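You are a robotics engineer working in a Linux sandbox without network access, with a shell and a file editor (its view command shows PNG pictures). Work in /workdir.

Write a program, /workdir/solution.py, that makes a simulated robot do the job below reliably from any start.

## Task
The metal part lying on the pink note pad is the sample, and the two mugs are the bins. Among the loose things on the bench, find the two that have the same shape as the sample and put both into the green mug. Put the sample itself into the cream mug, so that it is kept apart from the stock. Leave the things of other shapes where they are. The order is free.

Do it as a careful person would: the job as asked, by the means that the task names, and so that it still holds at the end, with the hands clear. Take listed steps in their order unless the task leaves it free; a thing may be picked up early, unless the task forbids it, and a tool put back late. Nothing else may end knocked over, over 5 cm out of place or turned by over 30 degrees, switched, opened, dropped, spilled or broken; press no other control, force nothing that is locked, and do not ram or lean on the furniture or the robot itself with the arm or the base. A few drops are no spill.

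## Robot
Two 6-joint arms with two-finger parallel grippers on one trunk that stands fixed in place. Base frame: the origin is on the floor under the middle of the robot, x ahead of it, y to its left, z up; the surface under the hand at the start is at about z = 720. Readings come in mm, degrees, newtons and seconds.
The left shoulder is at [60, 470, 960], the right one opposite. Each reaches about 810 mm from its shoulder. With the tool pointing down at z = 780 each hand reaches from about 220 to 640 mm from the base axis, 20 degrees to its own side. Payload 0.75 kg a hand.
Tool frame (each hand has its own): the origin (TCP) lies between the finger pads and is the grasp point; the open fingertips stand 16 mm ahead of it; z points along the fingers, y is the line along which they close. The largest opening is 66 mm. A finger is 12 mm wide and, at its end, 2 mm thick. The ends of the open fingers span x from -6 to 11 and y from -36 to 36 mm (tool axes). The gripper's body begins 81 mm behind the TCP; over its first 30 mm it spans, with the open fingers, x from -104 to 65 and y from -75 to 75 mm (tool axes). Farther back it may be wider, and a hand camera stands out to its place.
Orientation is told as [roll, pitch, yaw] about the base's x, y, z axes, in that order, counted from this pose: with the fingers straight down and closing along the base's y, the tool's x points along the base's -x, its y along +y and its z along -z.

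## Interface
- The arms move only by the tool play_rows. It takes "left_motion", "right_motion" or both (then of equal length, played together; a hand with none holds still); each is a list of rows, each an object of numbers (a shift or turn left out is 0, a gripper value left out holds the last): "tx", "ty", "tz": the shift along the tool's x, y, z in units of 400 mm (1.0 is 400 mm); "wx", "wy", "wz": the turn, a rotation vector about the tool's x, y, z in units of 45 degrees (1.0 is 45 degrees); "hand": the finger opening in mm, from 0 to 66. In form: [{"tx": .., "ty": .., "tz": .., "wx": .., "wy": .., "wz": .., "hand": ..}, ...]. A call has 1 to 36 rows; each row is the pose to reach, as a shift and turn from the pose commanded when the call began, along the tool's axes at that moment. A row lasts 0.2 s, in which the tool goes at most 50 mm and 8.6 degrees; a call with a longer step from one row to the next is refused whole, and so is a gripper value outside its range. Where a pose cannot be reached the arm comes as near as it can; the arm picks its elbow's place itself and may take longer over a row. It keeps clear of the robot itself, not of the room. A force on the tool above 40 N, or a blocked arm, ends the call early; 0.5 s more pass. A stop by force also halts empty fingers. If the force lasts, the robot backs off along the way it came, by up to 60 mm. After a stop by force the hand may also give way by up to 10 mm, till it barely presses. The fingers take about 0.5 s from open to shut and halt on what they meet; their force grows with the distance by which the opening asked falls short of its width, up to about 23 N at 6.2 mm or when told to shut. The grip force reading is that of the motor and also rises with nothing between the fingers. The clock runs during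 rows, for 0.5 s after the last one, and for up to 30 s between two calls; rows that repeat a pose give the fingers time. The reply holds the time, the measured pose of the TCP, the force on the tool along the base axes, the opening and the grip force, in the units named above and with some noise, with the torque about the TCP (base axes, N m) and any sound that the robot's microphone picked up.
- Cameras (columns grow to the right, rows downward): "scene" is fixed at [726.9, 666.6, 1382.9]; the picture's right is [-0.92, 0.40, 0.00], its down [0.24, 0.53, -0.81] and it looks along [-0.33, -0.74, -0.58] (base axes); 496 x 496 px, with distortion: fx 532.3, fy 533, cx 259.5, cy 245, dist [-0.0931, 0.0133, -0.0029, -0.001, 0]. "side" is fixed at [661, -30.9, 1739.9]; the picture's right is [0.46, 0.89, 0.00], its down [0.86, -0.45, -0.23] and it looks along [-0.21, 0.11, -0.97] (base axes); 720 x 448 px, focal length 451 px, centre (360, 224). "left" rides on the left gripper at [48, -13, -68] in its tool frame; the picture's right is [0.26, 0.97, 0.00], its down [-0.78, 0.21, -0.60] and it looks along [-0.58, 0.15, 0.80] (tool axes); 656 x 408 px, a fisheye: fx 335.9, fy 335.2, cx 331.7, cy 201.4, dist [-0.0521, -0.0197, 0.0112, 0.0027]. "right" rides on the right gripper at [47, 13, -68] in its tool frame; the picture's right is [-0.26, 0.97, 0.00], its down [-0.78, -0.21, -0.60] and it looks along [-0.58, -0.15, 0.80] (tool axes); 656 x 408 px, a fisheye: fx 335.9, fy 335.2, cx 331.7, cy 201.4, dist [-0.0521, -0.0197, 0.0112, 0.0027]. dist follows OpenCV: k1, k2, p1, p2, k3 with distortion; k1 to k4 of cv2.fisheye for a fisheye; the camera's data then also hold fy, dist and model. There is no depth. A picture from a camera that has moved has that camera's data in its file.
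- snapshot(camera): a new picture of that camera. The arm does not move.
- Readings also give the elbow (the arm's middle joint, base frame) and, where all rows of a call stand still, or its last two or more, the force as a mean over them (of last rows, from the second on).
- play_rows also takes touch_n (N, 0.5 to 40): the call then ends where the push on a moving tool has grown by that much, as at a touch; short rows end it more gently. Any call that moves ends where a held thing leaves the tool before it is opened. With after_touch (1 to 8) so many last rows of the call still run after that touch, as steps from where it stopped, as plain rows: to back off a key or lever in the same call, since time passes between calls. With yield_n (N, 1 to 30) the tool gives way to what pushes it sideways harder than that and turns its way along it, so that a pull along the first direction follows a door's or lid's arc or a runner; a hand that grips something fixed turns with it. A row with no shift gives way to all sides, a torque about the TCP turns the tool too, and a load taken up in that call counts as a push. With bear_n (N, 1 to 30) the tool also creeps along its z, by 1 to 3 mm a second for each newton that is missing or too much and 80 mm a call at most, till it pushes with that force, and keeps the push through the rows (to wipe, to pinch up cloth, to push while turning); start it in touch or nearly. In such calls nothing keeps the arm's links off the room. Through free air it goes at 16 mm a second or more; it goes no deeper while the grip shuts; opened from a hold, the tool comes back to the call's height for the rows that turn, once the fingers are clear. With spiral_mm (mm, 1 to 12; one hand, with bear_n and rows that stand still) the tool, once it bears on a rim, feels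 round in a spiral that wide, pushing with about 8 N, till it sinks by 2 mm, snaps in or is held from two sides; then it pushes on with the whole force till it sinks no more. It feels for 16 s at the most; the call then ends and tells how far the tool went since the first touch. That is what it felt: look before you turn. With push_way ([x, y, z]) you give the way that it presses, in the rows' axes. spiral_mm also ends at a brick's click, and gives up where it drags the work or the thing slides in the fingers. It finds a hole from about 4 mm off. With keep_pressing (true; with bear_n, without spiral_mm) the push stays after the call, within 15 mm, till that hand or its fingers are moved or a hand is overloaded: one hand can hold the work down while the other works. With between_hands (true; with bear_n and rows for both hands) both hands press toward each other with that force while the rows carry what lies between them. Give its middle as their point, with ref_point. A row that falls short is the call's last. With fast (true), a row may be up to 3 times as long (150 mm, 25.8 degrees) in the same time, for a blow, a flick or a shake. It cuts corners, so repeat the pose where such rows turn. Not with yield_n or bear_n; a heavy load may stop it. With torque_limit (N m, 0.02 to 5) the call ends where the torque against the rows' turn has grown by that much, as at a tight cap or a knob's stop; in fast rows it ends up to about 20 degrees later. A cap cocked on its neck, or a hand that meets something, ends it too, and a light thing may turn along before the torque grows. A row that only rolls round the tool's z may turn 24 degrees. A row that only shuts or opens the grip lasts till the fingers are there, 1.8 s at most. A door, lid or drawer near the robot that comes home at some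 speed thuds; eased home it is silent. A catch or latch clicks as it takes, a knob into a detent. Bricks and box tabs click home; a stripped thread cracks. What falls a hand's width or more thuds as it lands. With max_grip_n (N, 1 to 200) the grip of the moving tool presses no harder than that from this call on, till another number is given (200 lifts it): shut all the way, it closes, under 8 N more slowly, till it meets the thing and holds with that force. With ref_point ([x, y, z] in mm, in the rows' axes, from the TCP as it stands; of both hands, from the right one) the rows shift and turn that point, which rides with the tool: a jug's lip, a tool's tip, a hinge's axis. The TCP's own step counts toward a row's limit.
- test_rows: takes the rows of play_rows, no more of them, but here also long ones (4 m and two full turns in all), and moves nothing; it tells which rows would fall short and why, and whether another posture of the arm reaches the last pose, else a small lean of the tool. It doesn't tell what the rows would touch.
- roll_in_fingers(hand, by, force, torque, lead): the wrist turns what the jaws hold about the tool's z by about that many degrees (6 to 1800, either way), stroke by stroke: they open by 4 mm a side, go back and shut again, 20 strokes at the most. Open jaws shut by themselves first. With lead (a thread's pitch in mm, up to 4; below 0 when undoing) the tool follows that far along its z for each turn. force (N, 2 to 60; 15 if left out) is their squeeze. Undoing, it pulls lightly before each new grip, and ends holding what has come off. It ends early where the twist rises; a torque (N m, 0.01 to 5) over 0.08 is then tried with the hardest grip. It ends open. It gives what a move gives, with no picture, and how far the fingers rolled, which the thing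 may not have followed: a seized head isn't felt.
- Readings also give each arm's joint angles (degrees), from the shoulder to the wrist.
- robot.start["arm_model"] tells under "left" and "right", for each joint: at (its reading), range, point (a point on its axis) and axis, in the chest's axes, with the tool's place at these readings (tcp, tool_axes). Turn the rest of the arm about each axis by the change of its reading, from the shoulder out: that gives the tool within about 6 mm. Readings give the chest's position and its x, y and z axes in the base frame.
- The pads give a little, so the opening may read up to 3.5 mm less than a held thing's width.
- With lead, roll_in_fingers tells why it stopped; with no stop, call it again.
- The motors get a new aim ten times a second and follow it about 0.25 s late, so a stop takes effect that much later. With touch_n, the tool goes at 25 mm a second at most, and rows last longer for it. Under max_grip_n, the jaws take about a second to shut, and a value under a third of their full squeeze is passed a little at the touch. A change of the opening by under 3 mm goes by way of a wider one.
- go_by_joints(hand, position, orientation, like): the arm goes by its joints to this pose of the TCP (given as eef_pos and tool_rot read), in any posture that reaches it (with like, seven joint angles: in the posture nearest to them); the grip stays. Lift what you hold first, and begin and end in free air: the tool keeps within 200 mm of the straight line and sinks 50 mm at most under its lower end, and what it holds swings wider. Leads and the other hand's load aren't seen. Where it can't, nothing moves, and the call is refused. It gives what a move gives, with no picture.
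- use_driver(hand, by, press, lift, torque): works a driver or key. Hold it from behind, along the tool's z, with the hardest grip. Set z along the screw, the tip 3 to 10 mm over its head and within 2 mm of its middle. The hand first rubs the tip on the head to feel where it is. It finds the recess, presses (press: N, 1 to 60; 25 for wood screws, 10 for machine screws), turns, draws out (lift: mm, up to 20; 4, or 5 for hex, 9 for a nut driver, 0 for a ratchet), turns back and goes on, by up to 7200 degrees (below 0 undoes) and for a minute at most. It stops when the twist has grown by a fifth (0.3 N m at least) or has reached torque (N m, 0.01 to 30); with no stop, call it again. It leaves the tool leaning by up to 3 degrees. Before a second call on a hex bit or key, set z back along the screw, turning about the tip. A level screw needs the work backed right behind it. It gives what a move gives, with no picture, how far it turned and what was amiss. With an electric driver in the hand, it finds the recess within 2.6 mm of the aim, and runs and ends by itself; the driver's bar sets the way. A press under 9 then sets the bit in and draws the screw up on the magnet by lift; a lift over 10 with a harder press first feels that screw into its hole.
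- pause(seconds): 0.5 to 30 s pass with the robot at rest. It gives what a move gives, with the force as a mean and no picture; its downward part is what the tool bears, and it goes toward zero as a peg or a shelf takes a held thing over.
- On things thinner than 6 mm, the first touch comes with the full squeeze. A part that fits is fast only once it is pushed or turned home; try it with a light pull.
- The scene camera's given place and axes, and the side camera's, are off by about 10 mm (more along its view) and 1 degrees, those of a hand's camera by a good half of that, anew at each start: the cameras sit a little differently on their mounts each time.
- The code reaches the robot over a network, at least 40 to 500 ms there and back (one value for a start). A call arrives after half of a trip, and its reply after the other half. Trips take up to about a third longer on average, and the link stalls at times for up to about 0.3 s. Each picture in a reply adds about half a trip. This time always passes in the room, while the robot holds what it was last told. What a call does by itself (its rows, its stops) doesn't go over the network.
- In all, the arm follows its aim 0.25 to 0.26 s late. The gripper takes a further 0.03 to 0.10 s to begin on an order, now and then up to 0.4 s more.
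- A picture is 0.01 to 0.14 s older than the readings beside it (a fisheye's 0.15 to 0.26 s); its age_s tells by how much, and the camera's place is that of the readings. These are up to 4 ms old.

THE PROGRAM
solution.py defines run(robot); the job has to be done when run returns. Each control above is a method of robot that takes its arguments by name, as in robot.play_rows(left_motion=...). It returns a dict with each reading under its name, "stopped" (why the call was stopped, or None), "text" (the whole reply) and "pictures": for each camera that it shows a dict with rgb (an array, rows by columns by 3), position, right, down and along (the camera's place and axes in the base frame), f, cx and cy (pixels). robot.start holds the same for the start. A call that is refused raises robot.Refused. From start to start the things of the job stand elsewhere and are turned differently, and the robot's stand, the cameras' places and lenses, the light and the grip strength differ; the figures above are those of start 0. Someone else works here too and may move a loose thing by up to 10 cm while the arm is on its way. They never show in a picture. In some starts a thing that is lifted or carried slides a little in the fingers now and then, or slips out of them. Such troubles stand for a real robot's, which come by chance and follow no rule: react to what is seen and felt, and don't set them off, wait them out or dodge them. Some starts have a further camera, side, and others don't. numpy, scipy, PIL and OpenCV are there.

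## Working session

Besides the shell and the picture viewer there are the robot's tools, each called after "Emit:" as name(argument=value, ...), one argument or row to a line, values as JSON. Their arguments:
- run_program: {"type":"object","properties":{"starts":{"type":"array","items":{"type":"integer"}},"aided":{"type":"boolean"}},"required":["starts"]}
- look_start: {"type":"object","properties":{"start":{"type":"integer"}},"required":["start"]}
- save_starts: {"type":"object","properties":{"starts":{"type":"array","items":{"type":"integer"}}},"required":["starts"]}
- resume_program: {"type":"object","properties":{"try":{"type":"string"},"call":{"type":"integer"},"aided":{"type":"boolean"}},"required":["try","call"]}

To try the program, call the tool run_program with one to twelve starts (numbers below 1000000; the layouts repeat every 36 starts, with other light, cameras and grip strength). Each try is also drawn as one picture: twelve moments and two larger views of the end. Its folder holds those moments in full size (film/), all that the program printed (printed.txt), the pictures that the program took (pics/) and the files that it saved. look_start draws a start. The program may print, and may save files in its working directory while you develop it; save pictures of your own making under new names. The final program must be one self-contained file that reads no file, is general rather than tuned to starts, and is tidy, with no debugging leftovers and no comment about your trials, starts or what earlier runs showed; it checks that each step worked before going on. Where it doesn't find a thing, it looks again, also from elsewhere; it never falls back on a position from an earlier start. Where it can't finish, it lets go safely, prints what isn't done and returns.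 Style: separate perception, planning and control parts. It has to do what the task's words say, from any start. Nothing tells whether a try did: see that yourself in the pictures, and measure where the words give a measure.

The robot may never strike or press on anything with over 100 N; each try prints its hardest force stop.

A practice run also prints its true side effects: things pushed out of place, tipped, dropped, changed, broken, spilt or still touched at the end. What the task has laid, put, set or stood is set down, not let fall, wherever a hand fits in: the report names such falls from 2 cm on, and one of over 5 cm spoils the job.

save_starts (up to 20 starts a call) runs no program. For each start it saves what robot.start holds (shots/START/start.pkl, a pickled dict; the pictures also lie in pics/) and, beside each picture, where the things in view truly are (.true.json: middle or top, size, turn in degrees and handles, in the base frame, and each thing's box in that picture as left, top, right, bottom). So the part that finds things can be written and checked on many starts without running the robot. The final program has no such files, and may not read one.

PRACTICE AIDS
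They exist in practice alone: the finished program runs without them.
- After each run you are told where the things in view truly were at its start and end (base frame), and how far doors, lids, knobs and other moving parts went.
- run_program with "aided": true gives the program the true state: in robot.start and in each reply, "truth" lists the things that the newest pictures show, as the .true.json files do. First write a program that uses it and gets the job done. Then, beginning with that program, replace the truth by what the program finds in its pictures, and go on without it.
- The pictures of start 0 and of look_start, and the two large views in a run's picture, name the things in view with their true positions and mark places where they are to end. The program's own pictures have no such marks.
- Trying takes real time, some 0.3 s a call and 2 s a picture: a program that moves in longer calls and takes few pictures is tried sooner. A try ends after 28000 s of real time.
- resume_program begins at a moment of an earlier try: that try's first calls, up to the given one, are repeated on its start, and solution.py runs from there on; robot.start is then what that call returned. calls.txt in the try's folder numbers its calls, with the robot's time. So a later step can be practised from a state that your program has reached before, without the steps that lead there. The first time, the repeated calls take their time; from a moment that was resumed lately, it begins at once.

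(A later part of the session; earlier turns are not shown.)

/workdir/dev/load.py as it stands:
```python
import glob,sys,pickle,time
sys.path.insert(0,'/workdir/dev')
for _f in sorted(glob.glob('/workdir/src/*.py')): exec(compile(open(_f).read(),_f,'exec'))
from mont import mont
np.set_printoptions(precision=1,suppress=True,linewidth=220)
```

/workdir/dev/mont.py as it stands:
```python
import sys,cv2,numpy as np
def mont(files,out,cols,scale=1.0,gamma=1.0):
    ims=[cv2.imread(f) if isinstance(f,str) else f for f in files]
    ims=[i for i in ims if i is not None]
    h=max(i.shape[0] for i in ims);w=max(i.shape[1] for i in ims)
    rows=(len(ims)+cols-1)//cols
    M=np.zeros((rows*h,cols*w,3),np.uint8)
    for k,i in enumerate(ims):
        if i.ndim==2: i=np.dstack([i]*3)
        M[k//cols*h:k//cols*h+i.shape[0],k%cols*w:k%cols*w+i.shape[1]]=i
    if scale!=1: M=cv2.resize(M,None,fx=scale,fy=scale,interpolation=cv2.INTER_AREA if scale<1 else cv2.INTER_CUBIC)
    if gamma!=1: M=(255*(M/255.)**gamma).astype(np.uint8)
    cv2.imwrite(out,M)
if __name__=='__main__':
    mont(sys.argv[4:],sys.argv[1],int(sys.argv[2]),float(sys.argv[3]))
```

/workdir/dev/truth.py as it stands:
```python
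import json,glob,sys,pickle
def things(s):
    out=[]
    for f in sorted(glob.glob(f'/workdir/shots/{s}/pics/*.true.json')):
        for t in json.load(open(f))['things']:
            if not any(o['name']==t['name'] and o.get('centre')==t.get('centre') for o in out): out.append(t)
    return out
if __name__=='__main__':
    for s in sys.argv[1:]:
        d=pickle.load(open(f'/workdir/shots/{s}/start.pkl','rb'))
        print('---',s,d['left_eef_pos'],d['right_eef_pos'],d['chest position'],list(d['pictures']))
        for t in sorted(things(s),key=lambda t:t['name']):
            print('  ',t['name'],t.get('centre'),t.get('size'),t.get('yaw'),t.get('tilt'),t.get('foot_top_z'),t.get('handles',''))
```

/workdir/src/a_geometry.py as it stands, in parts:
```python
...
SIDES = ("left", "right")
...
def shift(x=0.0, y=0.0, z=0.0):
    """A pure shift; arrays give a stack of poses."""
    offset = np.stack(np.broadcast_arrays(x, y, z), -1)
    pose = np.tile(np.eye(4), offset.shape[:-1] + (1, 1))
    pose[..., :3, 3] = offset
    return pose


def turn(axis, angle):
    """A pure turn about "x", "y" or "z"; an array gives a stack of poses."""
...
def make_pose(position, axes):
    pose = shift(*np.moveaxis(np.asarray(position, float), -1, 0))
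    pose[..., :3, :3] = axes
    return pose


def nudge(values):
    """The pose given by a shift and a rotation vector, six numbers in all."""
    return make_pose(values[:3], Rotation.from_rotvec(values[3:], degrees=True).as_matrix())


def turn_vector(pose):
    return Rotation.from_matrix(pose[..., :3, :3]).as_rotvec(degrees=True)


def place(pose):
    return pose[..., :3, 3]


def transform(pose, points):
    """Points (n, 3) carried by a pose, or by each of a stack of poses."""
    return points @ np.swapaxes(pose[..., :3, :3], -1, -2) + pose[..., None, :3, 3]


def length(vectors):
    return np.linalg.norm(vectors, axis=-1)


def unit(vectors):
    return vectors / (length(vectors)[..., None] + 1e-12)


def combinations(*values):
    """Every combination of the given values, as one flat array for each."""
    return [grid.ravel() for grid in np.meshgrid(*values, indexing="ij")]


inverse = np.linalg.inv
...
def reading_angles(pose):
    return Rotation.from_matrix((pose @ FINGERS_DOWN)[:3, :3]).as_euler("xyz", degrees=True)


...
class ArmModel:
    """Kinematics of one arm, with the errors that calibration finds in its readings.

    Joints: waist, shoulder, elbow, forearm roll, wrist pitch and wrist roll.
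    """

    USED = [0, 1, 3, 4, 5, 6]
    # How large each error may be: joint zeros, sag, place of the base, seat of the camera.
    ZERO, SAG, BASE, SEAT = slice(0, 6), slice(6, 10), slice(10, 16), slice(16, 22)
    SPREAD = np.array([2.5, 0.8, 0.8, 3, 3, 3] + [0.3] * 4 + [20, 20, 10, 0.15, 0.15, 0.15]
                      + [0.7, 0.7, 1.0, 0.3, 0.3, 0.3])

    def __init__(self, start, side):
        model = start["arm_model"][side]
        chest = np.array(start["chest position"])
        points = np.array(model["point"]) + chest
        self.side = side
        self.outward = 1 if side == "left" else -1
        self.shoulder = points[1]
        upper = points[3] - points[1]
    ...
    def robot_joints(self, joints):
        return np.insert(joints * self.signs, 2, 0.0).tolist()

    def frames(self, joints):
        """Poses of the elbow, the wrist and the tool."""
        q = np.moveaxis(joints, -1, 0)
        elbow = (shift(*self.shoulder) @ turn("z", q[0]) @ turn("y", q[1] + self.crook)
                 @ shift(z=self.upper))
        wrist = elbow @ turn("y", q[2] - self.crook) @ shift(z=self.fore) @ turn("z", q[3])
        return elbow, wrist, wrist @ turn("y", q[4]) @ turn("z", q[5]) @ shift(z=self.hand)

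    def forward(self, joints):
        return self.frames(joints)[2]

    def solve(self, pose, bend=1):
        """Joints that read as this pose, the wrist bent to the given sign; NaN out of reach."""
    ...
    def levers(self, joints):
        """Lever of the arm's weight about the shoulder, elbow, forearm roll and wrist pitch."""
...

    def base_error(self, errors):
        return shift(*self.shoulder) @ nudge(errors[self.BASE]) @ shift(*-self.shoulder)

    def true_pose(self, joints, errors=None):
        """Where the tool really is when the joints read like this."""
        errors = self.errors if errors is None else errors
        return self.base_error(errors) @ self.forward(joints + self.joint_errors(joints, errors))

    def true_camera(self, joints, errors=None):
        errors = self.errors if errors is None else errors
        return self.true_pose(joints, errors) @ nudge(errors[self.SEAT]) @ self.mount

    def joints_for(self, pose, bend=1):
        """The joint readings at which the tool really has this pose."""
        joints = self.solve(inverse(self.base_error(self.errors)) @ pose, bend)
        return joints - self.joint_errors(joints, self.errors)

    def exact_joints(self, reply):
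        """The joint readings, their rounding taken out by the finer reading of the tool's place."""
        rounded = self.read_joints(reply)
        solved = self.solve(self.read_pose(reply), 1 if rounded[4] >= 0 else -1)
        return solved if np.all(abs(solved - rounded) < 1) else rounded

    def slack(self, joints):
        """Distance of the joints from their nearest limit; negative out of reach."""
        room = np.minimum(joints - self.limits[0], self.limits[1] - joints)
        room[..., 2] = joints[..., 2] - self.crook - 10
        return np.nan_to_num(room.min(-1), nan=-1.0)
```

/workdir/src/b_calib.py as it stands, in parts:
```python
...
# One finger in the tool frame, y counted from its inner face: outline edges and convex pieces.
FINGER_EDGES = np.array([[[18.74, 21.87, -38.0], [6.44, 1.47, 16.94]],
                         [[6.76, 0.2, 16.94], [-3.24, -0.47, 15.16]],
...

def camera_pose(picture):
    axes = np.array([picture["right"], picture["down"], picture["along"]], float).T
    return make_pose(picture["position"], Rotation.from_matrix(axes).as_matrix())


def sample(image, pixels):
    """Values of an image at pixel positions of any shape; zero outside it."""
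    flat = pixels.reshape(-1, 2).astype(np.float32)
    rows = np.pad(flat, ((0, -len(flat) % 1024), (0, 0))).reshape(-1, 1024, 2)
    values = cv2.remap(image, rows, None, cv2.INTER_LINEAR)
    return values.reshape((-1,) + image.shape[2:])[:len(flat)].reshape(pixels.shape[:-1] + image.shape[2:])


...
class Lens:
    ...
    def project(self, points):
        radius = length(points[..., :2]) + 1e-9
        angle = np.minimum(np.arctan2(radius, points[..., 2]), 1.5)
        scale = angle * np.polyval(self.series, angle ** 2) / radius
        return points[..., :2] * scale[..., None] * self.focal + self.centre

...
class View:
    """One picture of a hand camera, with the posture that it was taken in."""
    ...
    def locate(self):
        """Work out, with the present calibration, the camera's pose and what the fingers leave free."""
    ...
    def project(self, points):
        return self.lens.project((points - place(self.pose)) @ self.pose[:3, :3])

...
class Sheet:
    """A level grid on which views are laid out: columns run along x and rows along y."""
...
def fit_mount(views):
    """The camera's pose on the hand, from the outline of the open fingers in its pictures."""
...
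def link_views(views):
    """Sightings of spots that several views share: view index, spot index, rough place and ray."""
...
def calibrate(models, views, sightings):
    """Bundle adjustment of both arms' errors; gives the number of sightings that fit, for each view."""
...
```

```bash
cd /workdir/src && python3 - <<'EOF'
import re
s=open('a_geometry.py').read()
s=s.replace('''    # How large each error may be: joint zeros, sag, place of the base, seat of the camera.
    ZERO, SAG, BASE, SEAT = slice(0, 6), slice(6, 10), slice(10, 16), slice(16, 22)
    SPREAD = np.array([2.5, 0.8, 0.8, 3, 3, 3] + [0.3] * 4 + [20, 20, 10, 0.15, 0.15, 0.15]
                      + [0.7, 0.7, 1.0, 0.3, 0.3, 0.3])
''','''    # The errors and how large each may be: joint zeros, sag, place of the base, seat of the camera.
    ZERO, SAG, BASE, SEAT = slice(0, 6), slice(6, 10), slice(10, 13), slice(13, 19)
    SPREAD = np.array([1.2, 0.6, 0.6, 3, 3, 3] + [0.25] * 4 + [1.5] * 3 + [0.5, 0.5, 0.7, 0.25, 0.25, 0.25])
''')
s=s.replace('''    def base_error(self, errors):
        return shift(*self.shoulder) @ nudge(errors[self.BASE]) @ shift(*-self.shoulder)

''','')
s=s.replace('self.base_error(errors) @ self.forward','shift(*errors[self.BASE]) @ self.forward').replace('inverse(self.base_error(self.errors)) @ pose','shift(*-self.errors[self.BASE]) @ pose')
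open('a_geometry.py','w').write(s)
s=open('b_calib.py').read()
a=s.index('FINGER_EDGES =');b=s.index('def camera_pose')
s=s[:a]+'''FINGER_EDGES = np.array([[[19.64, 21.87, -37.6], [7.63, 1.47, 17.41]],
                         [[7.95, 0.2, 17.4], [-2.06, -0.47, 15.68]],
                         [[-1.84, -0.29, 15.68], [-26.05, 6.37, -53.36]]])
FINGER_PIECES = [
    np.array([[-1.8, -0.3, 15.7], [-26, 6.4, -53], [7.6, 1.5, 17.5], [19.6, 22, -38], [7.7, 0.3, 17.5],
              [19.4, 5, -39], [-19, 27, -53]]),
    np.array([[x, y, z] for y in (6.0, 33.0) for x, z in
              [(19, -39), (26, -44), (28, -50), (25, -57), (16, -64), (11, -90), (-23, -90), (-23, -53)]])]


'''+s[b:]
open('b_calib.py','w').write(s)
EOF
cd ../dev && cat > t_fric.py <<'EOF'
from load import *
np.set_printoptions(precision=2)
for s in (0,15,16):
    d=pickle.load(open(f'/workdir/runs/004_start{s}/cal.pkl','rb'));L=d['log']
    for j,sd in enumerate(SIDES):
        m=ArmModel(d['start'],sd);l=L[28*j:28*j+28]
        q=np.array([m.exact_joints(a['r']) for a in l]);c=np.array([m.solve(make_pose(a['p'],a['R'])) for a in l])
        lv=np.zeros((28,6));lv[:,1:5]=m.levers(q)/[500,300,90,90]
        dq=np.diff(q,axis=0);e=(q-c)[1:];lv=lv[1:]
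        out=[]
        for k in range(6):
            for sg in(1,-1):
                i=dq[:,k]*sg>2;A=np.c_[np.ones(i.sum()),lv[i,k]-(k in(1,2))];x=np.linalg.lstsq(A,e[i,k],rcond=None)[0]
                out.append('%+.2f%+.2f(%.2f)'%(*x,np.std(e[i,k]-A@x)) if 0<k<5 else '%+.2f(%.2f)'%(x[0],np.std(e[i,k])))
            out.append('|')
        print(s,sd[0],*out)
EOF
python3 t_fric.py
cat > t_plat.py <<'EOF'
from load import *
s=15
d=pickle.load(open(f'/workdir/runs/004_start{s}/cal.pkl','rb'));L=d['log']
M=[ArmModel(d['start'],sd) for sd in SIDES];V=[]
for j,m in enumerate(M):
    v=[View(L[28*j+i]['pic'],m,m.exact_joints(L[28*j+i]['r']),66) for i in range(28)]
    m.mount,e=fit_mount(v);V+=v
for v in V:v.locate()
calibrate(M,V[::2],link_views(V[::2]))
for v in V:v.locate()
ims=[]
for v in V:
    P=np.array([[175,y,833] for y in np.arange(-500,500,10)]);u=v.project(P);n=sample(v.free,u).sum()
    if n>35 and len(ims)<6:
        im=(255*(v.rgb[...,::-1]/255)**.55).astype(np.uint8).copy()
        for x,z,c in((175,833,(0,255,0)),(175,780,(0,0,255)),(200,720,(255,0,0))):
            for p in v.project(np.array([[x,y,z] for y in np.arange(-500,500,40)])): cv2.circle(im,tuple(p.round().astype(int)),1,c,-1)
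        ims.append(im);print(place(v.pose))
mont(ims,'m1.png',2)
EOF
python3 t_plat.py
```

```text
0 l -0.19(0.08) +0.14(0.05) | +0.22+0.38(0.11) +2.01+1.28(0.06) | -0.02+1.30(0.07) +0.68-0.52(0.15) | -0.06+0.59(0.17) +0.12+0.58(0.13) | -0.10+0.35(0.19) +0.21+0.09(0.16) | -0.28(0.20) +0.17(0.17) |
0 r -0.15(0.05) +0.12(0.05) | +0.25+0.11(0.09) +2.17+1.32(0.12) | -0.14+2.37(0.17) +0.78-0.64(0.17) | -0.13+0.53(0.10) +0.16+0.66(0.08) | -0.19+0.21(0.15) +0.39-0.57(0.16) | -0.24(0.12) +0.17(0.15) |
15 l -0.16(0.06) +0.16(0.12) | +0.15+0.58(0.13) +2.05+1.33(0.09) | +0.06+0.85(0.11) +0.62-0.49(0.21) | -0.04+0.70(0.15) -0.10+1.12(0.12) | -0.24+0.31(0.17) +0.26-0.06(0.15) | -0.17(0.23) +0.16(0.22) |
15 r -0.14(0.04) +0.12(0.07) | +0.18+0.31(0.13) +2.27+1.40(0.08) | -0.10-0.82(0.11) +0.70+0.42(0.19) | +0.00+1.03(0.08) +0.11+0.43(0.09) | -0.20+0.36(0.16) +0.24+0.35(0.13) | -0.25(0.15) +0.24(0.12) |
16 l -0.09(0.07) +0.09(0.08) | +0.18+0.56(0.09) +2.06+1.34(0.08) | -0.05+1.13(0.11) +0.76+0.61(0.16) | -0.06+0.28(0.21) +0.00+0.64(0.15) | -0.09+0.68(0.09) +0.09+0.46(0.13) | -0.22(0.22) +0.24(0.14) |
16 r -0.12(0.08) +0.18(0.06) | +0.23+0.28(0.06) +2.18+1.35(0.09) | +0.01+0.55(0.15) +0.55-1.34(0.08) | -0.26+0.49(0.11) +0.00+0.64(0.16) | -0.09+0.76(0.10) +0.24+0.08(0.14) | -0.14(0.12) +0.31(0.23) |
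[ 379.2  126.5 1105.5]
[ 562.   295.6 1056.6]
[ 398.6  219.4 1116.6]
[ 375.7  351.6 1024.1]
[ 331.2  322.8 1048.9]
[ 427.8  246.7 1085.7]
```

View /workdir/dev/m1.png

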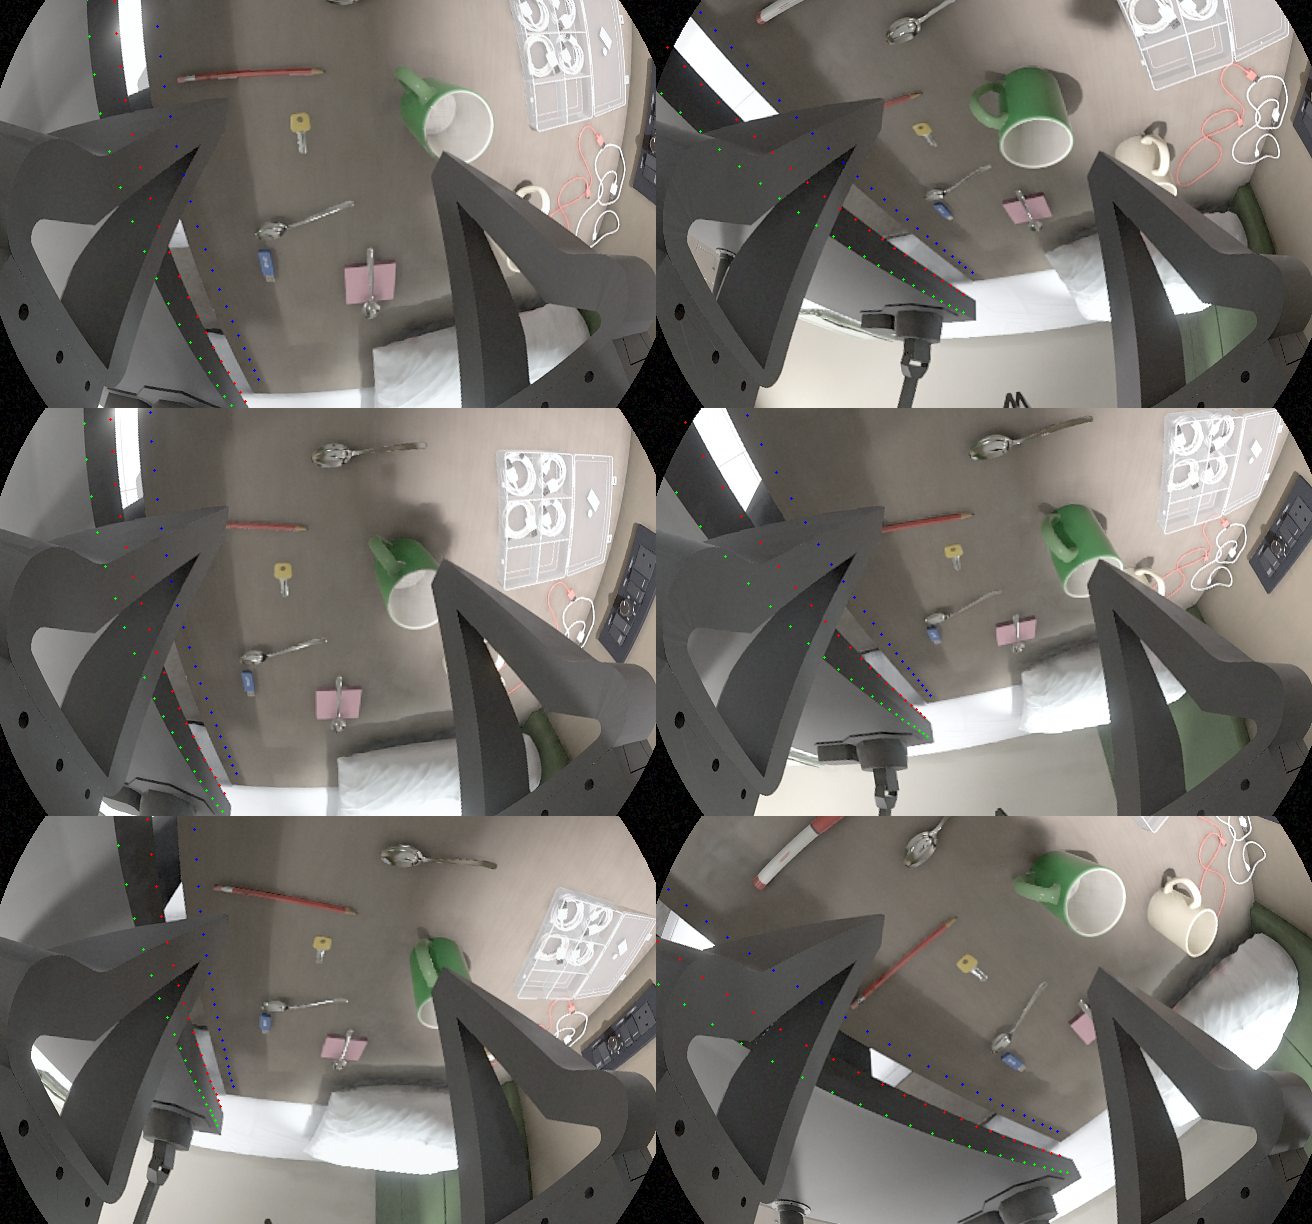

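```bash
cd /workdir/src && cat > c_things.py <<'EOF'
# ======================================================================================
# Perception: mugs, note pad and spoons
# ======================================================================================

MUG_RADIUS, MUG_HEIGHT, MUG_FLOOR = 39.0, 95.0, 7.0
SPOON_LENGTH = 140.0


@dataclass(eq=False)
class Mug:
    rim: np.ndarray
    handle: float


EOF
cat > d_plan.py <<'EOF'
# ======================================================================================
# Planning
# ======================================================================================

FINGERTIP = shift(1.0, 0.0, 16.2)
PLATFORM = (np.array([-400.0, -700.0, 770.0]), np.array([175.0, 700.0, 834.0]))
# Spheres (x, y, z, radius) that cover a finger, the gripper's body and a spoon, each in its own frame.
FINGER_SPHERES = np.array([[3, 1.5, 12, 4], [1, 4, 0, 9], [0, 8, -15, 14], [-1, 13, -35, 21], [2, 19, -58, 26]], float)
BODY_SPHERES = np.array([[0, -45, -100, 32], [0, 45, -100, 32], [0, 0, -110, 38], [0, 0, -155, 38],
                         [0, 0, -200, 42], [-80, 0, -105, 34], [-45, 0, -118, 30], [48, 0, -84, 26]], float)
SPOON_SPHERES = np.array([[x, 0, 7, 6] for x in range(5, 100, 15)] + [[110, 0, 13, 13], [127, 0, 13, 13]], float)
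GRASP_OPENING = 28.0


def hand_spheres(opening):
    finger = FINGER_SPHERES + [0, opening / 2, 0, 0]
    return np.vstack([finger, finger * [1, -1, 1, 1], BODY_SPHERES])


@dataclass(eq=False)
class Hold:
    """A way to hold a spoon: the tool's pose in the spoon's frame, and how much it is disliked."""
    tool: np.ndarray
    along: float
    cost: float


class Room:
    """Distances from the things that a hand must not run into."""

    def __init__(self, mugs):
        self.mugs = list(mugs)

    def gaps(self, centres, radii, entered=None):
        """Free space round each set of spheres; the entered mug counts as hollow."""
        beyond = np.maximum(np.maximum(PLATFORM[0] - centres, centres - PLATFORM[1]), 0)
        gap = length(beyond)
        for mug in self.mugs:
            offset = centres - mug.rim
            out, up = length(offset[..., :2]) - MUG_RADIUS, np.maximum(offset[..., 2], 0)
            gap = np.minimum(gap, np.hypot(abs(out + 2) - 2 if mug is entered else np.maximum(out, 0), up))
            handle = offset @ turn("z", mug.handle)[:3, :3] - [45, 0, -40]
            gap = np.minimum(gap, np.hypot(np.maximum(length(handle[..., ::2]) - 26, 0), handle[..., 1]) - 8)
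        return (gap - radii).min(-1)

    def hand_gap(self, tool, opening, entered=None):
        spheres = hand_spheres(opening)
        centres = transform(tool, spheres[:, :3])
        over_bench = (centres[..., 2] - spheres[:, 3])[..., -len(BODY_SPHERES):].min(-1) - BENCH_Z - 20
        return np.minimum(self.gaps(centres, spheres[:, 3], entered), over_bench)


def all_holds():
    """Tool poses on a spoon's handle, with their costs and distances from the handle's end."""
    along, tilt, roll, flip = combinations([24, 34, 46, 60, 76], np.arange(-30, 26, 5), [0, -6, 6, -12, 12], [0, 180])
    tools = (shift(x=along) @ turn("x", roll) @ turn("y", -tilt) @ turn("x", 180) @ turn("z", flip)
             @ inverse(FINGERTIP))
    costs = (along - 24) / 8 + (roll / 4) ** 2 + flip / 60 + abs(tilt - 15) / 20
    return tools, costs, along


def shortfall(value, least, ample):
    """A cost that is nought from an ample value on and endless below the least."""
    return np.where(value >= least, 4 * np.clip((ample - value) / (ample - least), 0, 1) ** 2, np.inf)


def posture_cost(model, tools, bend=1):
    """How ill an arm suits these tool poses: near a limit, or with the wrist nearly straight."""
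    joints = model.joints_for(tools, bend)
    return shortfall(model.slack(joints), 3, 15) + shortfall(abs(joints[..., 4]), 12, 30)


def grasp_costs(model, room, tools, lift=45):
    """Costs of coming down on these tool poses from straight above."""
    costs = posture_cost(model, tools)
    able = np.isfinite(costs)
    raised = shift(z=lift) @ tools[able]
    gap = np.minimum(room.hand_gap(tools[able], GRASP_OPENING), room.hand_gap(raised, GRASP_OPENING))
    costs[able] += posture_cost(model, raised) + shortfall(gap, 6, 25)
    return costs


def plan_insertion(model, room, mug, held, hover=125):
    """The best tool pose that stands the held spoon in a mug: cost, pose and bend of the wrist."""
    heading, lean = combinations(np.arange(0, 360, 10), [0, 8, 15, 21, -8, -15, -21])
    middle = mug.rim - [0, 0, MUG_HEIGHT - MUG_FLOOR]
    spoons = (shift(*middle) @ turn("z", heading) @ shift(z=38 * np.cos(np.radians(lean)))
              @ turn("y", 90 - lean) @ shift(38 - SPOON_LENGTH, 0, -7))
    tools = spoons @ held
    raised = shift(z=hover) @ tools
    pitch = np.degrees(np.arccos(-tools[:, 2, 2]))
    common = shortfall(room.hand_gap(tools, GRASP_OPENING, mug), 5, 22) + (abs(lean) / 20) ** 2 + (pitch / 60) ** 2
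    costs = np.array([common + posture_cost(model, tools, bend) + posture_cost(model, raised, bend) + (bend < 0)
                      for bend in (1, -1)])
    way, best = np.unravel_index(costs.argmin(), costs.shape)
    return costs[way, best], tools[best], (1, -1)[way]


EOF
cd ../dev && cat > tr.py <<'EOF'
from load import *
def from_truth(T):
    mugs=[Mug(np.array(t['centre'][:2]+[815.])-19*turn('z',t['yaw'])[:3,0],t['yaw']) for t in T if t['name']=='mug']
    mugs.sort(key=lambda m:-m.rim[1])
    sp=[shift(*t['centre'][:2],730 if t['centre'][2]>732 else 720)@turn('z',t['yaw'])@shift(-70) for t in T if t['name']=='teaspoon' and t['centre'][2]<750]
    sp.sort(key=lambda p:(p[2,3],-p[1,3]))
    return mugs,sp
EOF
cat > t_plan.py <<'EOF'
from tr import *
from truth import things
H,C,A=all_holds();P=np.array(combinations([24, 34, 46, 60, 76], np.arange(-30, 26, 5), [0, -6, 6, -12, 12], [0, 180])).T
for s in range(36):
    d=pickle.load(open(f'/workdir/shots/{s}/start.pkl','rb'));M=[ArmModel(d,sd) for sd in SIDES]
    mugs,sp=from_truth(things(s));room=Room(mugs);out=[];t0=time.time()
    for p in sp:
        mug=mugs[int(p[2,3]>725)];best=(np.inf,None);g0=[]
        for m in M:
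            g=C+grasp_costs(m,room,p@H);g0.append(g.min())
            for i in np.argsort(g)[:80]:
                if g[i]>=best[0]:break
                c,T,b=plan_insertion(m,room,mug,H[i])
                if g[i]+c<best[0]:best=(g[i]+c,m.side[0],P[i],b)
        out.append('%-36s'%('%.1f %s %s %d'%best if best[1] else 'none %.1f %.1f'%tuple(g0)))
    print('%2d'%s,*out,'%.1f'%(time.time()-t0))
EOF
python3 t_plan.py
```

```text
 0 1.5 l [24 15  0  0] 1                1.9 l [24 15  0  0] 1                3.3 r [24  5  0  0] 1                0.3
 1 2.0 l [24 10  0  0] 1                none 3.2 3.2                         4.1 r [24  5  0  0] 1                0.8
 2 8.7 l [ 24 -10   0   0] 1            none 9.6 23.7                        1.4 r [24 15  0  0] 1                0.5
 3 6.1 l [ 24   5   0 180] 1            7.2 r [ 24   5   0 180] 1            3.2 r [24  5  0  0] 1                0.9
 4 1.4 l [24 15  0  0] 1                none inf 0.0                         5.5 r [24  0  0  0] 1                0.7
 5 1.9 l [24 10  0  0] 1                3.6 r [24  5  0  0] 1                1.4 r [24 15  0  0] 1                0.5
 6 1.4 l [24 15  0  0] 1                none inf 1.3                         5.6 r [24  0  0  0] 1                0.7
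 7 1.4 l [24 15  0  0] 1                6.4 l [24  0  6  0] 1                1.4 r [24 15  0  0] 1                0.5
 8 8.3 l [24 -5  0  0] 1                5.7 l [24  5  6  0] 1                1.4 r [24 15  0  0] 1                0.8
 9 5.0 l [24  5  6  0] 1                none 8.5 21.3                        1.7 r [24 20  0  0] 1                0.5
10 1.4 l [24 15  0  0] 1                5.1 l [ 24  10   0 180] 1            3.5 r [24  0  0  0] 1                0.5
11 8.4 l [ 24   0   0 180] 1            5.9 r [24 25  0  0] 1                2.1 r [24 10  0  0] 1                0.9
12 1.4 l [24 15  0  0] 1                6.9 r [ 24   5   0 180] 1            1.4 r [24 15  0  0] 1                0.4
13 13.7 l [ 24  -5   6 180] 1           11.7 l [ 24  -5   0 180] 1           1.7 r [24 15  0  0] 1                0.9
14 1.8 l [24 25  0  0] 1                2.1 l [24 25  0  0] 1                7.8 r [24 10  6  0] 1                0.4
15 2.3 l [24 10  0  0] 1                2.0 r [24 10  0  0] 1                1.4 r [24 15  0  0] 1                0.1
16 1.4 l [24 15  0  0] 1                1.4 l [24 15  0  0] 1                1.4 r [24 15  0  0] 1                0.2
17 8.2 l [ 24 -10   0   0] 1            2.1 l [24 25  0  0] 1                1.4 r [24 15  0  0] 1                0.5
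18 none 6.2 inf                         none 15.8 7.4                        2.5 r [24  5  0  0] 1                0.8
19 none 9.0 inf                         9.2 l [ 24 -10   0   0] 1            1.4 r [24 15  0  0] 1                0.9
20 3.5 l [24  0  0  0] 1                9.1 l [24 -5  0  0] 1                1.4 r [24 15  0  0] 1                0.7
21 none 7.7 inf                         1.4 l [24 15  0  0] 1                3.7 r [24  0  0  0] 1                0.4
22 none 7.4 inf                         none 11.5 5.2                        1.4 r [24 15  0  0] 1                0.9
23 5.2 l [24  0  0  0] 1                4.4 l [ 24  15   0 180] 1            1.9 r [24 10  0  0] 1                0.3
24 none 2.5 inf                         14.9 l [ 24   5 -12   0] 1           1.4 r [24 15  0  0] 1                0.9
25 6.7 l [ 24   5   0 180] 1            2.1 l [24 15  0  0] 1                1.4 r [24 15  0  0] 1                0.4
26 7.4 l [ 24   0   0 180] 1            1.4 l [24 15  0  0] 1                1.7 r [24 15  0  0] 1                0.3
27 7.8 l [ 24   0   0 180] 1            none 10.0 6.5                        1.9 r [24 10  0  0] 1                1.0
28 4.8 l [24  5 -6  0] 1                2.0 l [24 25  0  0] 1                3.4 r [24  0  0  0] 1                0.2
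29 1.4 l [24 15  0  0] 1                2.1 l [24 25  0  0] 1                1.7 r [24 15  0  0] 1                0.2
30 3.3 l [24  0  0  0] 1                1.6 l [24 15  0  0] 1                1.8 r [24 25  0  0] 1                0.2
31 1.4 l [24 15  0  0] 1                3.0 l [24  5  0  0] 1                3.2 r [24  5  0  0] 1                0.2
32 none 3.3 inf                         3.7 r [24 15  0  0] 1                1.4 r [24 15  0  0] 1                0.7
33 6.2 l [ 24   5   0 180] 1            1.4 r [24 15  0  0] 1                1.4 r [24 15  0  0] 1                0.4
34 1.4 l [24 15  0  0] 1                none 24.2 inf                        3.6 r [24  0  0  0] 1                0.2
35 3.0 l [24  5  0  0] 1                1.8 r [24 20  0  0] 1                1.4 r [24 15  0  0] 1                0.5
```

```bash
cd /workdir/src && python3 - <<'EOF'
s=open('d_plan.py').read()
s=s.replace('''    def __init__(self, mugs):
        self.mugs = list(mugs)
''','''    def __init__(self, mugs, spheres=()):
        self.mugs, self.spheres = list(mugs), spheres
''')
s=s.replace('''        return (gap - radii).min(-1)
''','''        for *centre, radius in self.spheres:
            gap = np.minimum(gap, length(centres - centre) - radius)
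        return (gap - radii).min(-1)
''')
s=s.replace('''@dataclass(eq=False)
class Hold''','''def carried(pose, spheres):
    return np.c_[transform(pose, spheres[:, :3]), spheres[:, 3]]


def arm_spheres(model, joints, margin=15):
    """Spheres round an arm's hand and forearm, in the base frame."""
    elbow, wrist, _ = model.frames(joints)
    forearm = np.c_[np.linspace(place(elbow), place(wrist), 6)[:-1], np.full(5, 45)]
    return np.vstack([carried(model.true_pose(joints), hand_spheres(FULL_OPENING)), forearm]) + [0, 0, 0, margin]


@dataclass(eq=False)
class Hold''')
s+='''def route_gap(model, room, stops, spheres):
    """The least free space on the way through these postures, the very ends allowed for."""
    path = np.vstack([np.linspace(first, last, 25) for first, last in zip(stops, stops[1:])])
    centres = transform(model.true_pose(path), spheres[:, :3])
    gap = np.minimum(room.gaps(centres, spheres[:, 3]), (centres[..., 2] - spheres[:, 3]).min(-1) - BENCH_Z - 20)
    from_ends = np.minimum(length(centres - centres[0]).max(-1), length(centres - centres[-1]).max(-1))
    return (gap - np.minimum(from_ends / 6 + min(gap[0], gap[-1], 15) - 5, 25)).min()


def plan_route(model, room, start, goal, spheres):
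    """Postures to pass from one to another: directly, or with the arm raised on the way."""
    routes = [[goal]]
    for rise in (8, 16, 28):
        up = np.array([0, -rise, 0, 0, 0, 0])
        routes += [[start + share * (goal - start) + up, goal] for share in (0.5, 0.2, 0.8)]
        routes.append([start + up, goal + up, goal])
    return next((route for route in routes if route_gap(model, room, [start] + route, spheres) >= 0), None)


def aimed_tools(model, target, distance, bearing, elevation, spin):
    """Tool poses that have the target in the free part of the hand camera's picture."""
    gaze = shift(*place(model.mount)) @ turn("y", -21)
    return (shift(*target) @ turn("z", bearing) @ turn("y", 90 + elevation) @ turn("z", spin)
            @ shift(z=-distance) @ inverse(gaze))


def plan_look(model, room, target, preference, distances=(230, 290, 360), elevations=(45, 60, 75, 90)):
    """A posture from which a hand's camera sees the target; the preference prices each camera place."""
    distance, bearing, elevation, spin = combinations(distances, np.arange(0, 360, 20), elevations,
                                                      np.arange(0, 360, 30))
    tools = aimed_tools(model, target, distance, bearing, elevation, spin)
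    costs = posture_cost(model, tools) + distance / 60
    able = np.isfinite(costs)
    if not able.any():
        return None
    tools, joints = tools[able], model.joints_for(tools[able])
    costs = (costs[able] + shortfall(room.hand_gap(tools, FULL_OPENING), 30, 60)
             + shortfall(tools[:, 2, 3] - BENCH_Z, 130, 170) + preference(place(tools @ model.mount), joints))
    return joints[costs.argmin()] if np.isfinite(costs.min()) else None


# Where the left camera looks first (x, y, distance, bearing, elevation, spin); the right one mirrors it.
SURVEY = [(450, 300, 360, 60, 75, 10), (400, 130, 340, 30, 80, 50), (570, 230, 370, 0, 60, 0),
          (560, 20, 400, -20, 55, -15), (430, -110, 380, -75, 55, 10), (420, 120, 330, -60, 85, -40),
          (290, 0, 340, -125, 68, -10), (290, 170, 330, -175, 70, 10), (330, 310, 350, -150, 80, 20)]


def survey_postures(model):
    mirror = np.array([1, model.outward, 1, model.outward, 1, model.outward])
    return [model.joints_for(aimed_tools(model, (x, y, BENCH_Z), *aim)) for x, y, *aim in SURVEY * mirror]


def rest_posture(model):
    return model.joints_for(shift(330, model.shoulder[1], 1080) @ FINGERS_DOWN)


'''
open('d_plan.py','w').write(s)
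EOF
cat > e_control.py <<'EOF'
# ======================================================================================
# Control
# ======================================================================================

class Setback(Exception):
    """A step did not work out."""


class Arm:
    """Brings one soft, sticky arm to true poses, and takes its camera's pictures."""

    def __init__(self, robot, side):
        self.robot, self.side = robot, side
        self.model = ArmModel(robot.start, side)
        self.opening = FULL_OPENING
        self.command = None
        self.sense = np.zeros(6)
        self.learned = np.zeros((2, 6))
        self.take(robot.start)

    def take(self, reply):
        self.joints = self.model.exact_joints(reply)
        self.width = reply[self.side + "_gripper_width"]

    @property
    def pose(self):
        return self.model.true_pose(self.joints)

    def lag(self, joints):
        """How far the joints rest from their command, given the sense in which each last moved."""
        load = np.r_[0, self.model.levers(joints) / [500, 300, 90, 90], 0]
        sag = [0, 0.31, 0, 0, 0, 0] + load * [0, 0.85, 0.32, 0.6, 0.3, 0]
        friction = [0.14, 0.48, 0.36, 0.08, 0.2, 0.22] + load * [0, 0.48, 0, 0, 0, 0]
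        learned = (self.learned[0] * (1 - self.sense) + self.learned[1] * (1 + self.sense)) / 2
        return sag - friction * self.sense + learned

    def swing(self, joints):
        """Go to a posture through free air."""
        self.learned[:] = 0
        self.sense = np.clip(self.sense + (joints - self.joints) / 0.1, -1, 1)
        aim = joints - self.lag(joints)
        command = self.model.forward(aim)
        reply = self.robot.go_by_joints(hand=self.side, position=place(command).tolist(),
                                        orientation=reading_angles(command).tolist(),
                                        like=self.model.robot_joints(aim))
        self.finish(reply, command)

    def finish(self, reply, command):
        self.take(reply)
        self.command = None if reply["stopped"] else command
        if reply["stopped"]:
            raise Setback(f"the {self.side} arm stopped: {reply['stopped']}")

    def play(self, commands, openings=None):
        """Send commanded poses as rows, with more rows put in where a step is too long."""
        rows, last = [], self.command
        for command, opening in zip(commands, openings or [self.opening] * len(commands)):
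            step = inverse(last) @ command
            step = np.r_[place(step), turn_vector(step)]
            parts = int(max(length(step[:3]) / 45, length(step[3:]) / 7)) + 1
            for part in range(1, parts + 1):
                change = inverse(self.command) @ last @ nudge(step * part / parts)
                values = np.r_[place(change) / 400, turn_vector(change) / 45, opening]
                rows.append(dict(zip(("tx", "ty", "tz", "wx", "wy", "wz", "hand"), values.tolist())))
            last, self.opening = command, opening
        self.finish(self.robot.play_rows(**{self.side + "_motion": rows}), last)

    def glide(self, pose, step=18.0):
        """Go to a true pose along a straight line, so many mm in each row."""
        if self.command is None:
            self.swing(self.joints)
        start, last, commands = self.pose, self.joints, []
        change = inverse(start) @ pose
        change = np.r_[place(change), turn_vector(change)]
        count = min(int(max(length(change[:3]) / step, length(change[3:]) / 5)) + 1, 24)
        for share in np.arange(1, count + 1) / count:
            joints = self.model.joints_for(start @ nudge(change * share), 1 if self.joints[4] >= 0 else -1)
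            if self.model.slack(joints) < 0 or abs(joints - last).max() > 25:
                raise Setback(f"the {self.side} arm cannot follow the line")
            self.sense = np.clip(self.sense + (joints - last) / 0.1, -1, 1)
            aim, last = joints - self.lag(joints), joints
            commands.append(self.model.forward(aim))
        self.play(commands + commands[-1:])
        return joints

    def settle(self, pose, tolerance=2.0, step=18.0):
        """Glide to a pose, and make up for what the readings show to be missing."""
        for _ in range(4):
            miss = self.joints - self.glide(pose, step) if False else None
            wanted = self.glide(pose, step)
            self.learned[(self.sense > 0).astype(int), np.arange(6)] += np.clip(self.joints - wanted, -0.6, 0.6)
            if length(place(self.pose) - place(pose)) < tolerance:
                return

    def grip(self, *openings):
        if self.command is None:
            self.swing(self.joints)
        self.play([self.command] * len(openings), openings)

    def look(self):
        self.take(self.robot.pause(seconds=0.5))
        picture = self.robot.snapshot(camera=self.side)["pictures"][self.side]
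        return View(picture, self.model, self.joints, self.width)


EOF
sed -i '/if False else None/d' e_control.py
cd ../dev && cat > t_surv.py <<'EOF'
from tr import *
d=pickle.load(open(f'/workdir/shots/0/start.pkl','rb'));M=[ArmModel(d,sd) for sd in SIDES]
sh=Sheet(*WORK_AREA,2,725);N=0
for m in M:
    Q=survey_postures(m);room=Room([],arm_spheres(M[m is M[0]],rest_posture(M[m is M[0]])))
    last=rest_posture(m)
    for q in Q:
        v=View(d['pictures'][m.side],m,q,66);N=N+sh.lay(v)[1]
        print(q,m.slack(q),place(m.true_pose(q)),room.hand_gap(m.true_pose(q),66),route_gap(m,room,[last,q],hand_spheres(66)));last=q
im=cv2.applyColorMap((N*20).clip(0,255).astype(np.uint8),cv2.COLORMAP_JET)
print(N[::25,::20]);print(sh.points[0,::20,0],sh.points[::25,0,1])
EOF
python3 t_surv.py
```

```text
[-27.9  14.1  84.   -5.6  85.7 -77.8] 40.27402688875101 [417.5 258.7 996.1] 257.55668988838426 228.96822589019985
[-47.9  40.4  45.5  -0.4 110.5 -29.4] 15.513757011867128 [382.8 111.  979.9] 227.5234479268812 204.98131534421623
[-33.1  12.9  88.9   5.2  70.8 -34.5] 55.218639626741435 [441.9 241.1 981.1] 277.4532098322572 199.24508395132193
[-48.4  20.3  76.7   2.4  67.5 -42.3] 49.65831412464105 [405.2  93.1 991.5] 255.9668109924749 204.74631102066508
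[-50.9  28.6  65.9  -2.7  71.   33.6] 41.354068826790495 [397.2  41.5 978. ] 223.0504451296045 206.91872009029555
[-38.1  42.8  43.2  -8.7 109.2 -19.3] 16.785656509030602 [431.3 142.6 969.9] 266.06266088081753 183.86774699498505
[-54.   32.9  59.5  -2.4  90.5  61.7] 35.474096695255994 [348.4  58.5 967.7] 185.1821463083533 175.1821463083533
[-44.7  12.3  93.   -1.9  71.6 140.2] 34.81170492544675 [356.1 168.2 962.3] 212.7276823843286 175.1821463083533
[-30.2 -10.8 116.4   5.5  63.4 137.2] 37.787191091484544 [353.6 319.3 989.9] 221.3365203535684 194.37579998138153
[27.7 14.  84.3  5.6 85.5 77.5] 40.462075628285604 [ 417.8 -260.4  995.2] 257.32653038327976 228.04942126646574
[ 47.8  40.7  45.3   0.3 110.5  29.2] 15.530082142168439 [ 384.4 -111.4  978.8] 228.31261027211812 204.08975694420997
[32.9 13.1 88.6 -5.2 70.8 34.3] 55.245545243040354 [ 443.6 -241.9  980.6] 278.30258043145875 198.45492652517896
[48.2 20.5 76.5 -2.3 67.5 42.1] 49.45201988222757 [407.1 -93.6 991. ] 256.6975354263258 204.22144798923156
[ 50.9  29.1  65.2   2.6  71.2 -33.5] 40.88541081495875 [398.2 -39.8 977.8] 223.65649676394648 206.39043386762708
[ 38.   43.2  42.9   8.6 109.3  19.2] 16.73373884226406 [ 432.8 -142.8  968.6] 266.8279419912852 183.0159297848861
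[ 54.2  33.3  59.    2.4  90.6 -61.6] 35.37364831005986 [348.3 -56.6 966.9] 184.60504088288815 174.60504088288815
[  45.    12.2   93.2    1.8   71.4 -140. ] 35.049126712202536 [ 354.3 -167.5  961.6] 210.8803445843224 174.60504088288815
[  30.5  -10.8  116.6   -5.6   63.3 -136.8] 38.152542785768276 [ 352.3 -318.2  988.9] 219.92782265842627 193.6094923918837
[[ 1  1  1  2  4  4  5  4  5  5  5  5  5  3  2  1  2  2  1  1]
 [ 1  1  1  2  3  6  7  9  7  7  6  6  4  2  2  2  1  1  1  1]
 [ 2  3  3  2  4  5  7  8  7  7  7  6  5  4  1  1  1  1  1  1]
 [ 3  3  3  3  5  6 10  9  9  7  6  5  4  3  2  1  1  1  1  2]
 [ 3  2  3  4  4  7 10  9  8  8  5  4  5  4  4  3  2  3  4  4]
 [ 4  4  4  4  5  6 10 10  8 10  8  8  7  7  5  5  5  7  5  4]
 [ 5  4  4  6  6  7  9  9  7 10  9 10 10  9  8  7  9  8  7  3]
 [ 5  5  5  7  7  7 10  9  7  9 10 11  9  8 10  9 10 11 10  6]
 [ 4  4  5  4  7  9 11 10  9 11 11 12 13 13 11 10 10  9  8  6]
 [ 3  2  2  3  5  9 11 10  8  8 12 14 14 14 12  9  8  8  8  6]
 [ 4  4  3  4  6  9 11 10  7 10 12 12 14 14 11  9  8  8  8  6]
 [ 4  4  5  5  7  9 11 11  9 11 11 12 12 13 11 10 10  9  9  7]
 [ 4  5  5  5  7  7 10 10  7  9 10 11  9  8  8 10 10 11 10  4]
 [ 4  4  5  6  5  7  9 11  7 10  9  9 10  9  7  7  7  7  6  3]
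 [ 4  4  4  4  5  6 10 10  8 10  8  7  7  7  6  4  5  4  4  4]
 [ 3  2  4  4  4  7 10  9  8  7  5  4  4  3  4  3  2  2  3  4]
 [ 3  3  3  3  5  6  9  9  9  7  6  5  5  3  3  1  1  1  1  1]
 [ 2  3  2  2  3  5  7  8  7  7  7  6  5  4  1  1  1  1  1  1]
 [ 1  1  1  1  2  6  6  7  5  6  6  5  4  2  1  2  1  1  1  1]]
[110 150 190 230 270 310 350 390 430 470 510 550 590 630 670 710 750 790 830 870] [-470 -420 -370 -320 -270 -220 -170 -120  -70  -20   30   80  130  180  230  280  330  380  430]
```

```bash
cd /workdir/dev && cat > t_opt.py <<'EOF'
from tr import *
d=pickle.load(open(f'/workdir/shots/0/start.pkl','rb'));M=[ArmModel(d,sd) for sd in SIDES]
rs=np.random.RandomState(0);X=np.c_[rs.uniform(220,780,90),rs.uniform(-330,380,90),rs.uniform(720,740,90)]
v0={m.side:View(d['pictures'][m.side],m,rest_posture(m),66) for m in M};n=19
room=Room([],arm_spheres(M[1],rest_posture(M[1])))
GX=np.c_[(*combinations(np.arange(170,700,40),np.arange(-400,401,50),[725]),)]
def info(row):
    Hh=np.zeros((2*n+3*len(X),)*2);cov=0
    for k,m in enumerate(M):
        x,y,*aim=np.array(row)*[1,m.outward,1,m.outward,1,m.outward];T=aimed_tools(m,(x,y,720),*aim);q=m.joints_for(T)
        if m.slack(q)<16 or q[4]<30 or abs(q[3])>60 or T[2,3]<930 or (k==0 and room.hand_gap(T,66)<70): return None
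        v=v0[m.side];v.pose=m.true_camera(q);u=v.project(X)
        cov=cov+((sample(v.free,v.project(GX))>.99)&(unit(place(v.pose)-GX)[:,2]>.75))
        see=np.flatnonzero((sample(v.free,u)>.99)&(unit(place(v.pose)-X)[:,2]>.6));J=np.zeros((len(see),2,len(Hh)))
        for a in range(3): J[np.arange(len(see)),:,2*n+3*see+a]=(v.project(X+np.eye(3)[a]*.01)-u)[see]/.01
        for a in range(n):
            v.pose=m.true_camera(q,np.eye(n)[a]*.01);J[:,:,k*n+a]=(v.project(X)-u)[see]/.01
        J=J.reshape(-1,len(Hh));Hh+=J.T@J
    return Hh,cov
W=np.zeros((2*n,2*n));cnt=0
for k,m in enumerate(M):
    G=(shift(*combinations([280,400,500],np.array([0,150,280])*m.outward,[735]))[:,None]@turn('z',np.array([0,90,170,-90]))@FINGERS_DOWN).reshape(-1,4,4)
    q=m.solve(G);q=q[m.slack(q)>0];J=np.stack([(place(m.true_pose(q,np.eye(n)[a]*.01))-place(m.true_pose(q))).ravel()/.01 for a in range(n)],1)
    W[k*n:k*n+n,k*n:k*n+n]=J.T@J/len(q)/2
P=np.diag(np.r_[np.tile(ArmModel.SPREAD,2),np.full(3*len(X),100.)]**-2.)
def cost(I):
    C=np.linalg.inv(sum(i[0] for i in I)+P)[:2*n,:2*n];cov=sum(i[1] for i in I)
    return np.sqrt(np.trace(C@W)),np.mean(np.maximum(4-cov,0)**2)
S=[list(r) for r in SURVEY];S[1][4]=75;S[1][5]=30;I=[info(r) for r in S];c=cost(I);print(c)
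t0=time.time()
while time.time()-t0<240:
    i=rs.randint(len(S));r=np.array(S[i])+np.round(rs.randn(6)*[3,3,2,4,1.5,4]*(rs.rand(6)<.6)*rs.choice([.5,1,2.5]))*[10,10,10,5,5,5]
    if not(300<=r[2]<=400 and 50<=r[4]<=90):continue
    h=info(r)
    if h is None:continue
    J=I[:i]+[h]+I[i+1:];cc=cost(J)
    if sum(cc)<sum(c):S[i]=r.astype(int).tolist();I=J;c=cc
print(c);SURVEY[:]=S;Q=survey_postures(M[0])
for i in np.argsort([q[5]+q[3] for q in Q]):print(tuple(S[i]),Q[i],place(M[0].true_pose(Q[i])))
EOF
OMP_NUM_THREADS=1 python3 t_opt.py
```

```text
(np.float64(2.578418603668786), np.float64(2.8823529411764706))
(np.float64(2.212283216276963), np.float64(0.0))
(560, 110, 400, -35, 70, -90) [-24.1  16.6  80.8 -26.2  69.1 -68.9] [ 473.   194.8 1017.1]
(500, 240, 350, 110, 85, 65) [-20.9  43.3  38.7 -16.3 109.2 -70.7] [514.1 239.5 990.7]
(270, 60, 400, -10, 75, -20) [-65.3   7.3  86.5  -8.   83.2 -73.6] [ 205.2   88.8 1033. ]
(560, 70, 400, -70, 60, -105) [-12.3  29.3  70.5 -40.8  82.6 -35.3] [515.6 238.7 989.4]
(450, 410, 380, -280, 90, 30) [  2.2  16.3  78.4 -15.6  99.4 -48.4] [ 454.1  432.1 1020.2]
(640, 80, 350, -45, 60, -25) [-25.8  46.   38.4 -11.8  88.2  -3.9] [565.4 180.5 960.5]
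(250, 300, 400, -160, 90, -45) [-57.9 -10.  107.6  17.6  94.   56.6] [ 251.8  277.6 1040.2]
(300, 270, 360, 0, 55, 215) [-121.   -17.4  151.4   52.9   75.3   69.8] [121.  272.1 936.7]
(440, 80, 380, -210, 88, -45) [-54.4  39.6  39.8  18.8  94.5 113.3] [ 433.    59.  1020.2]
```

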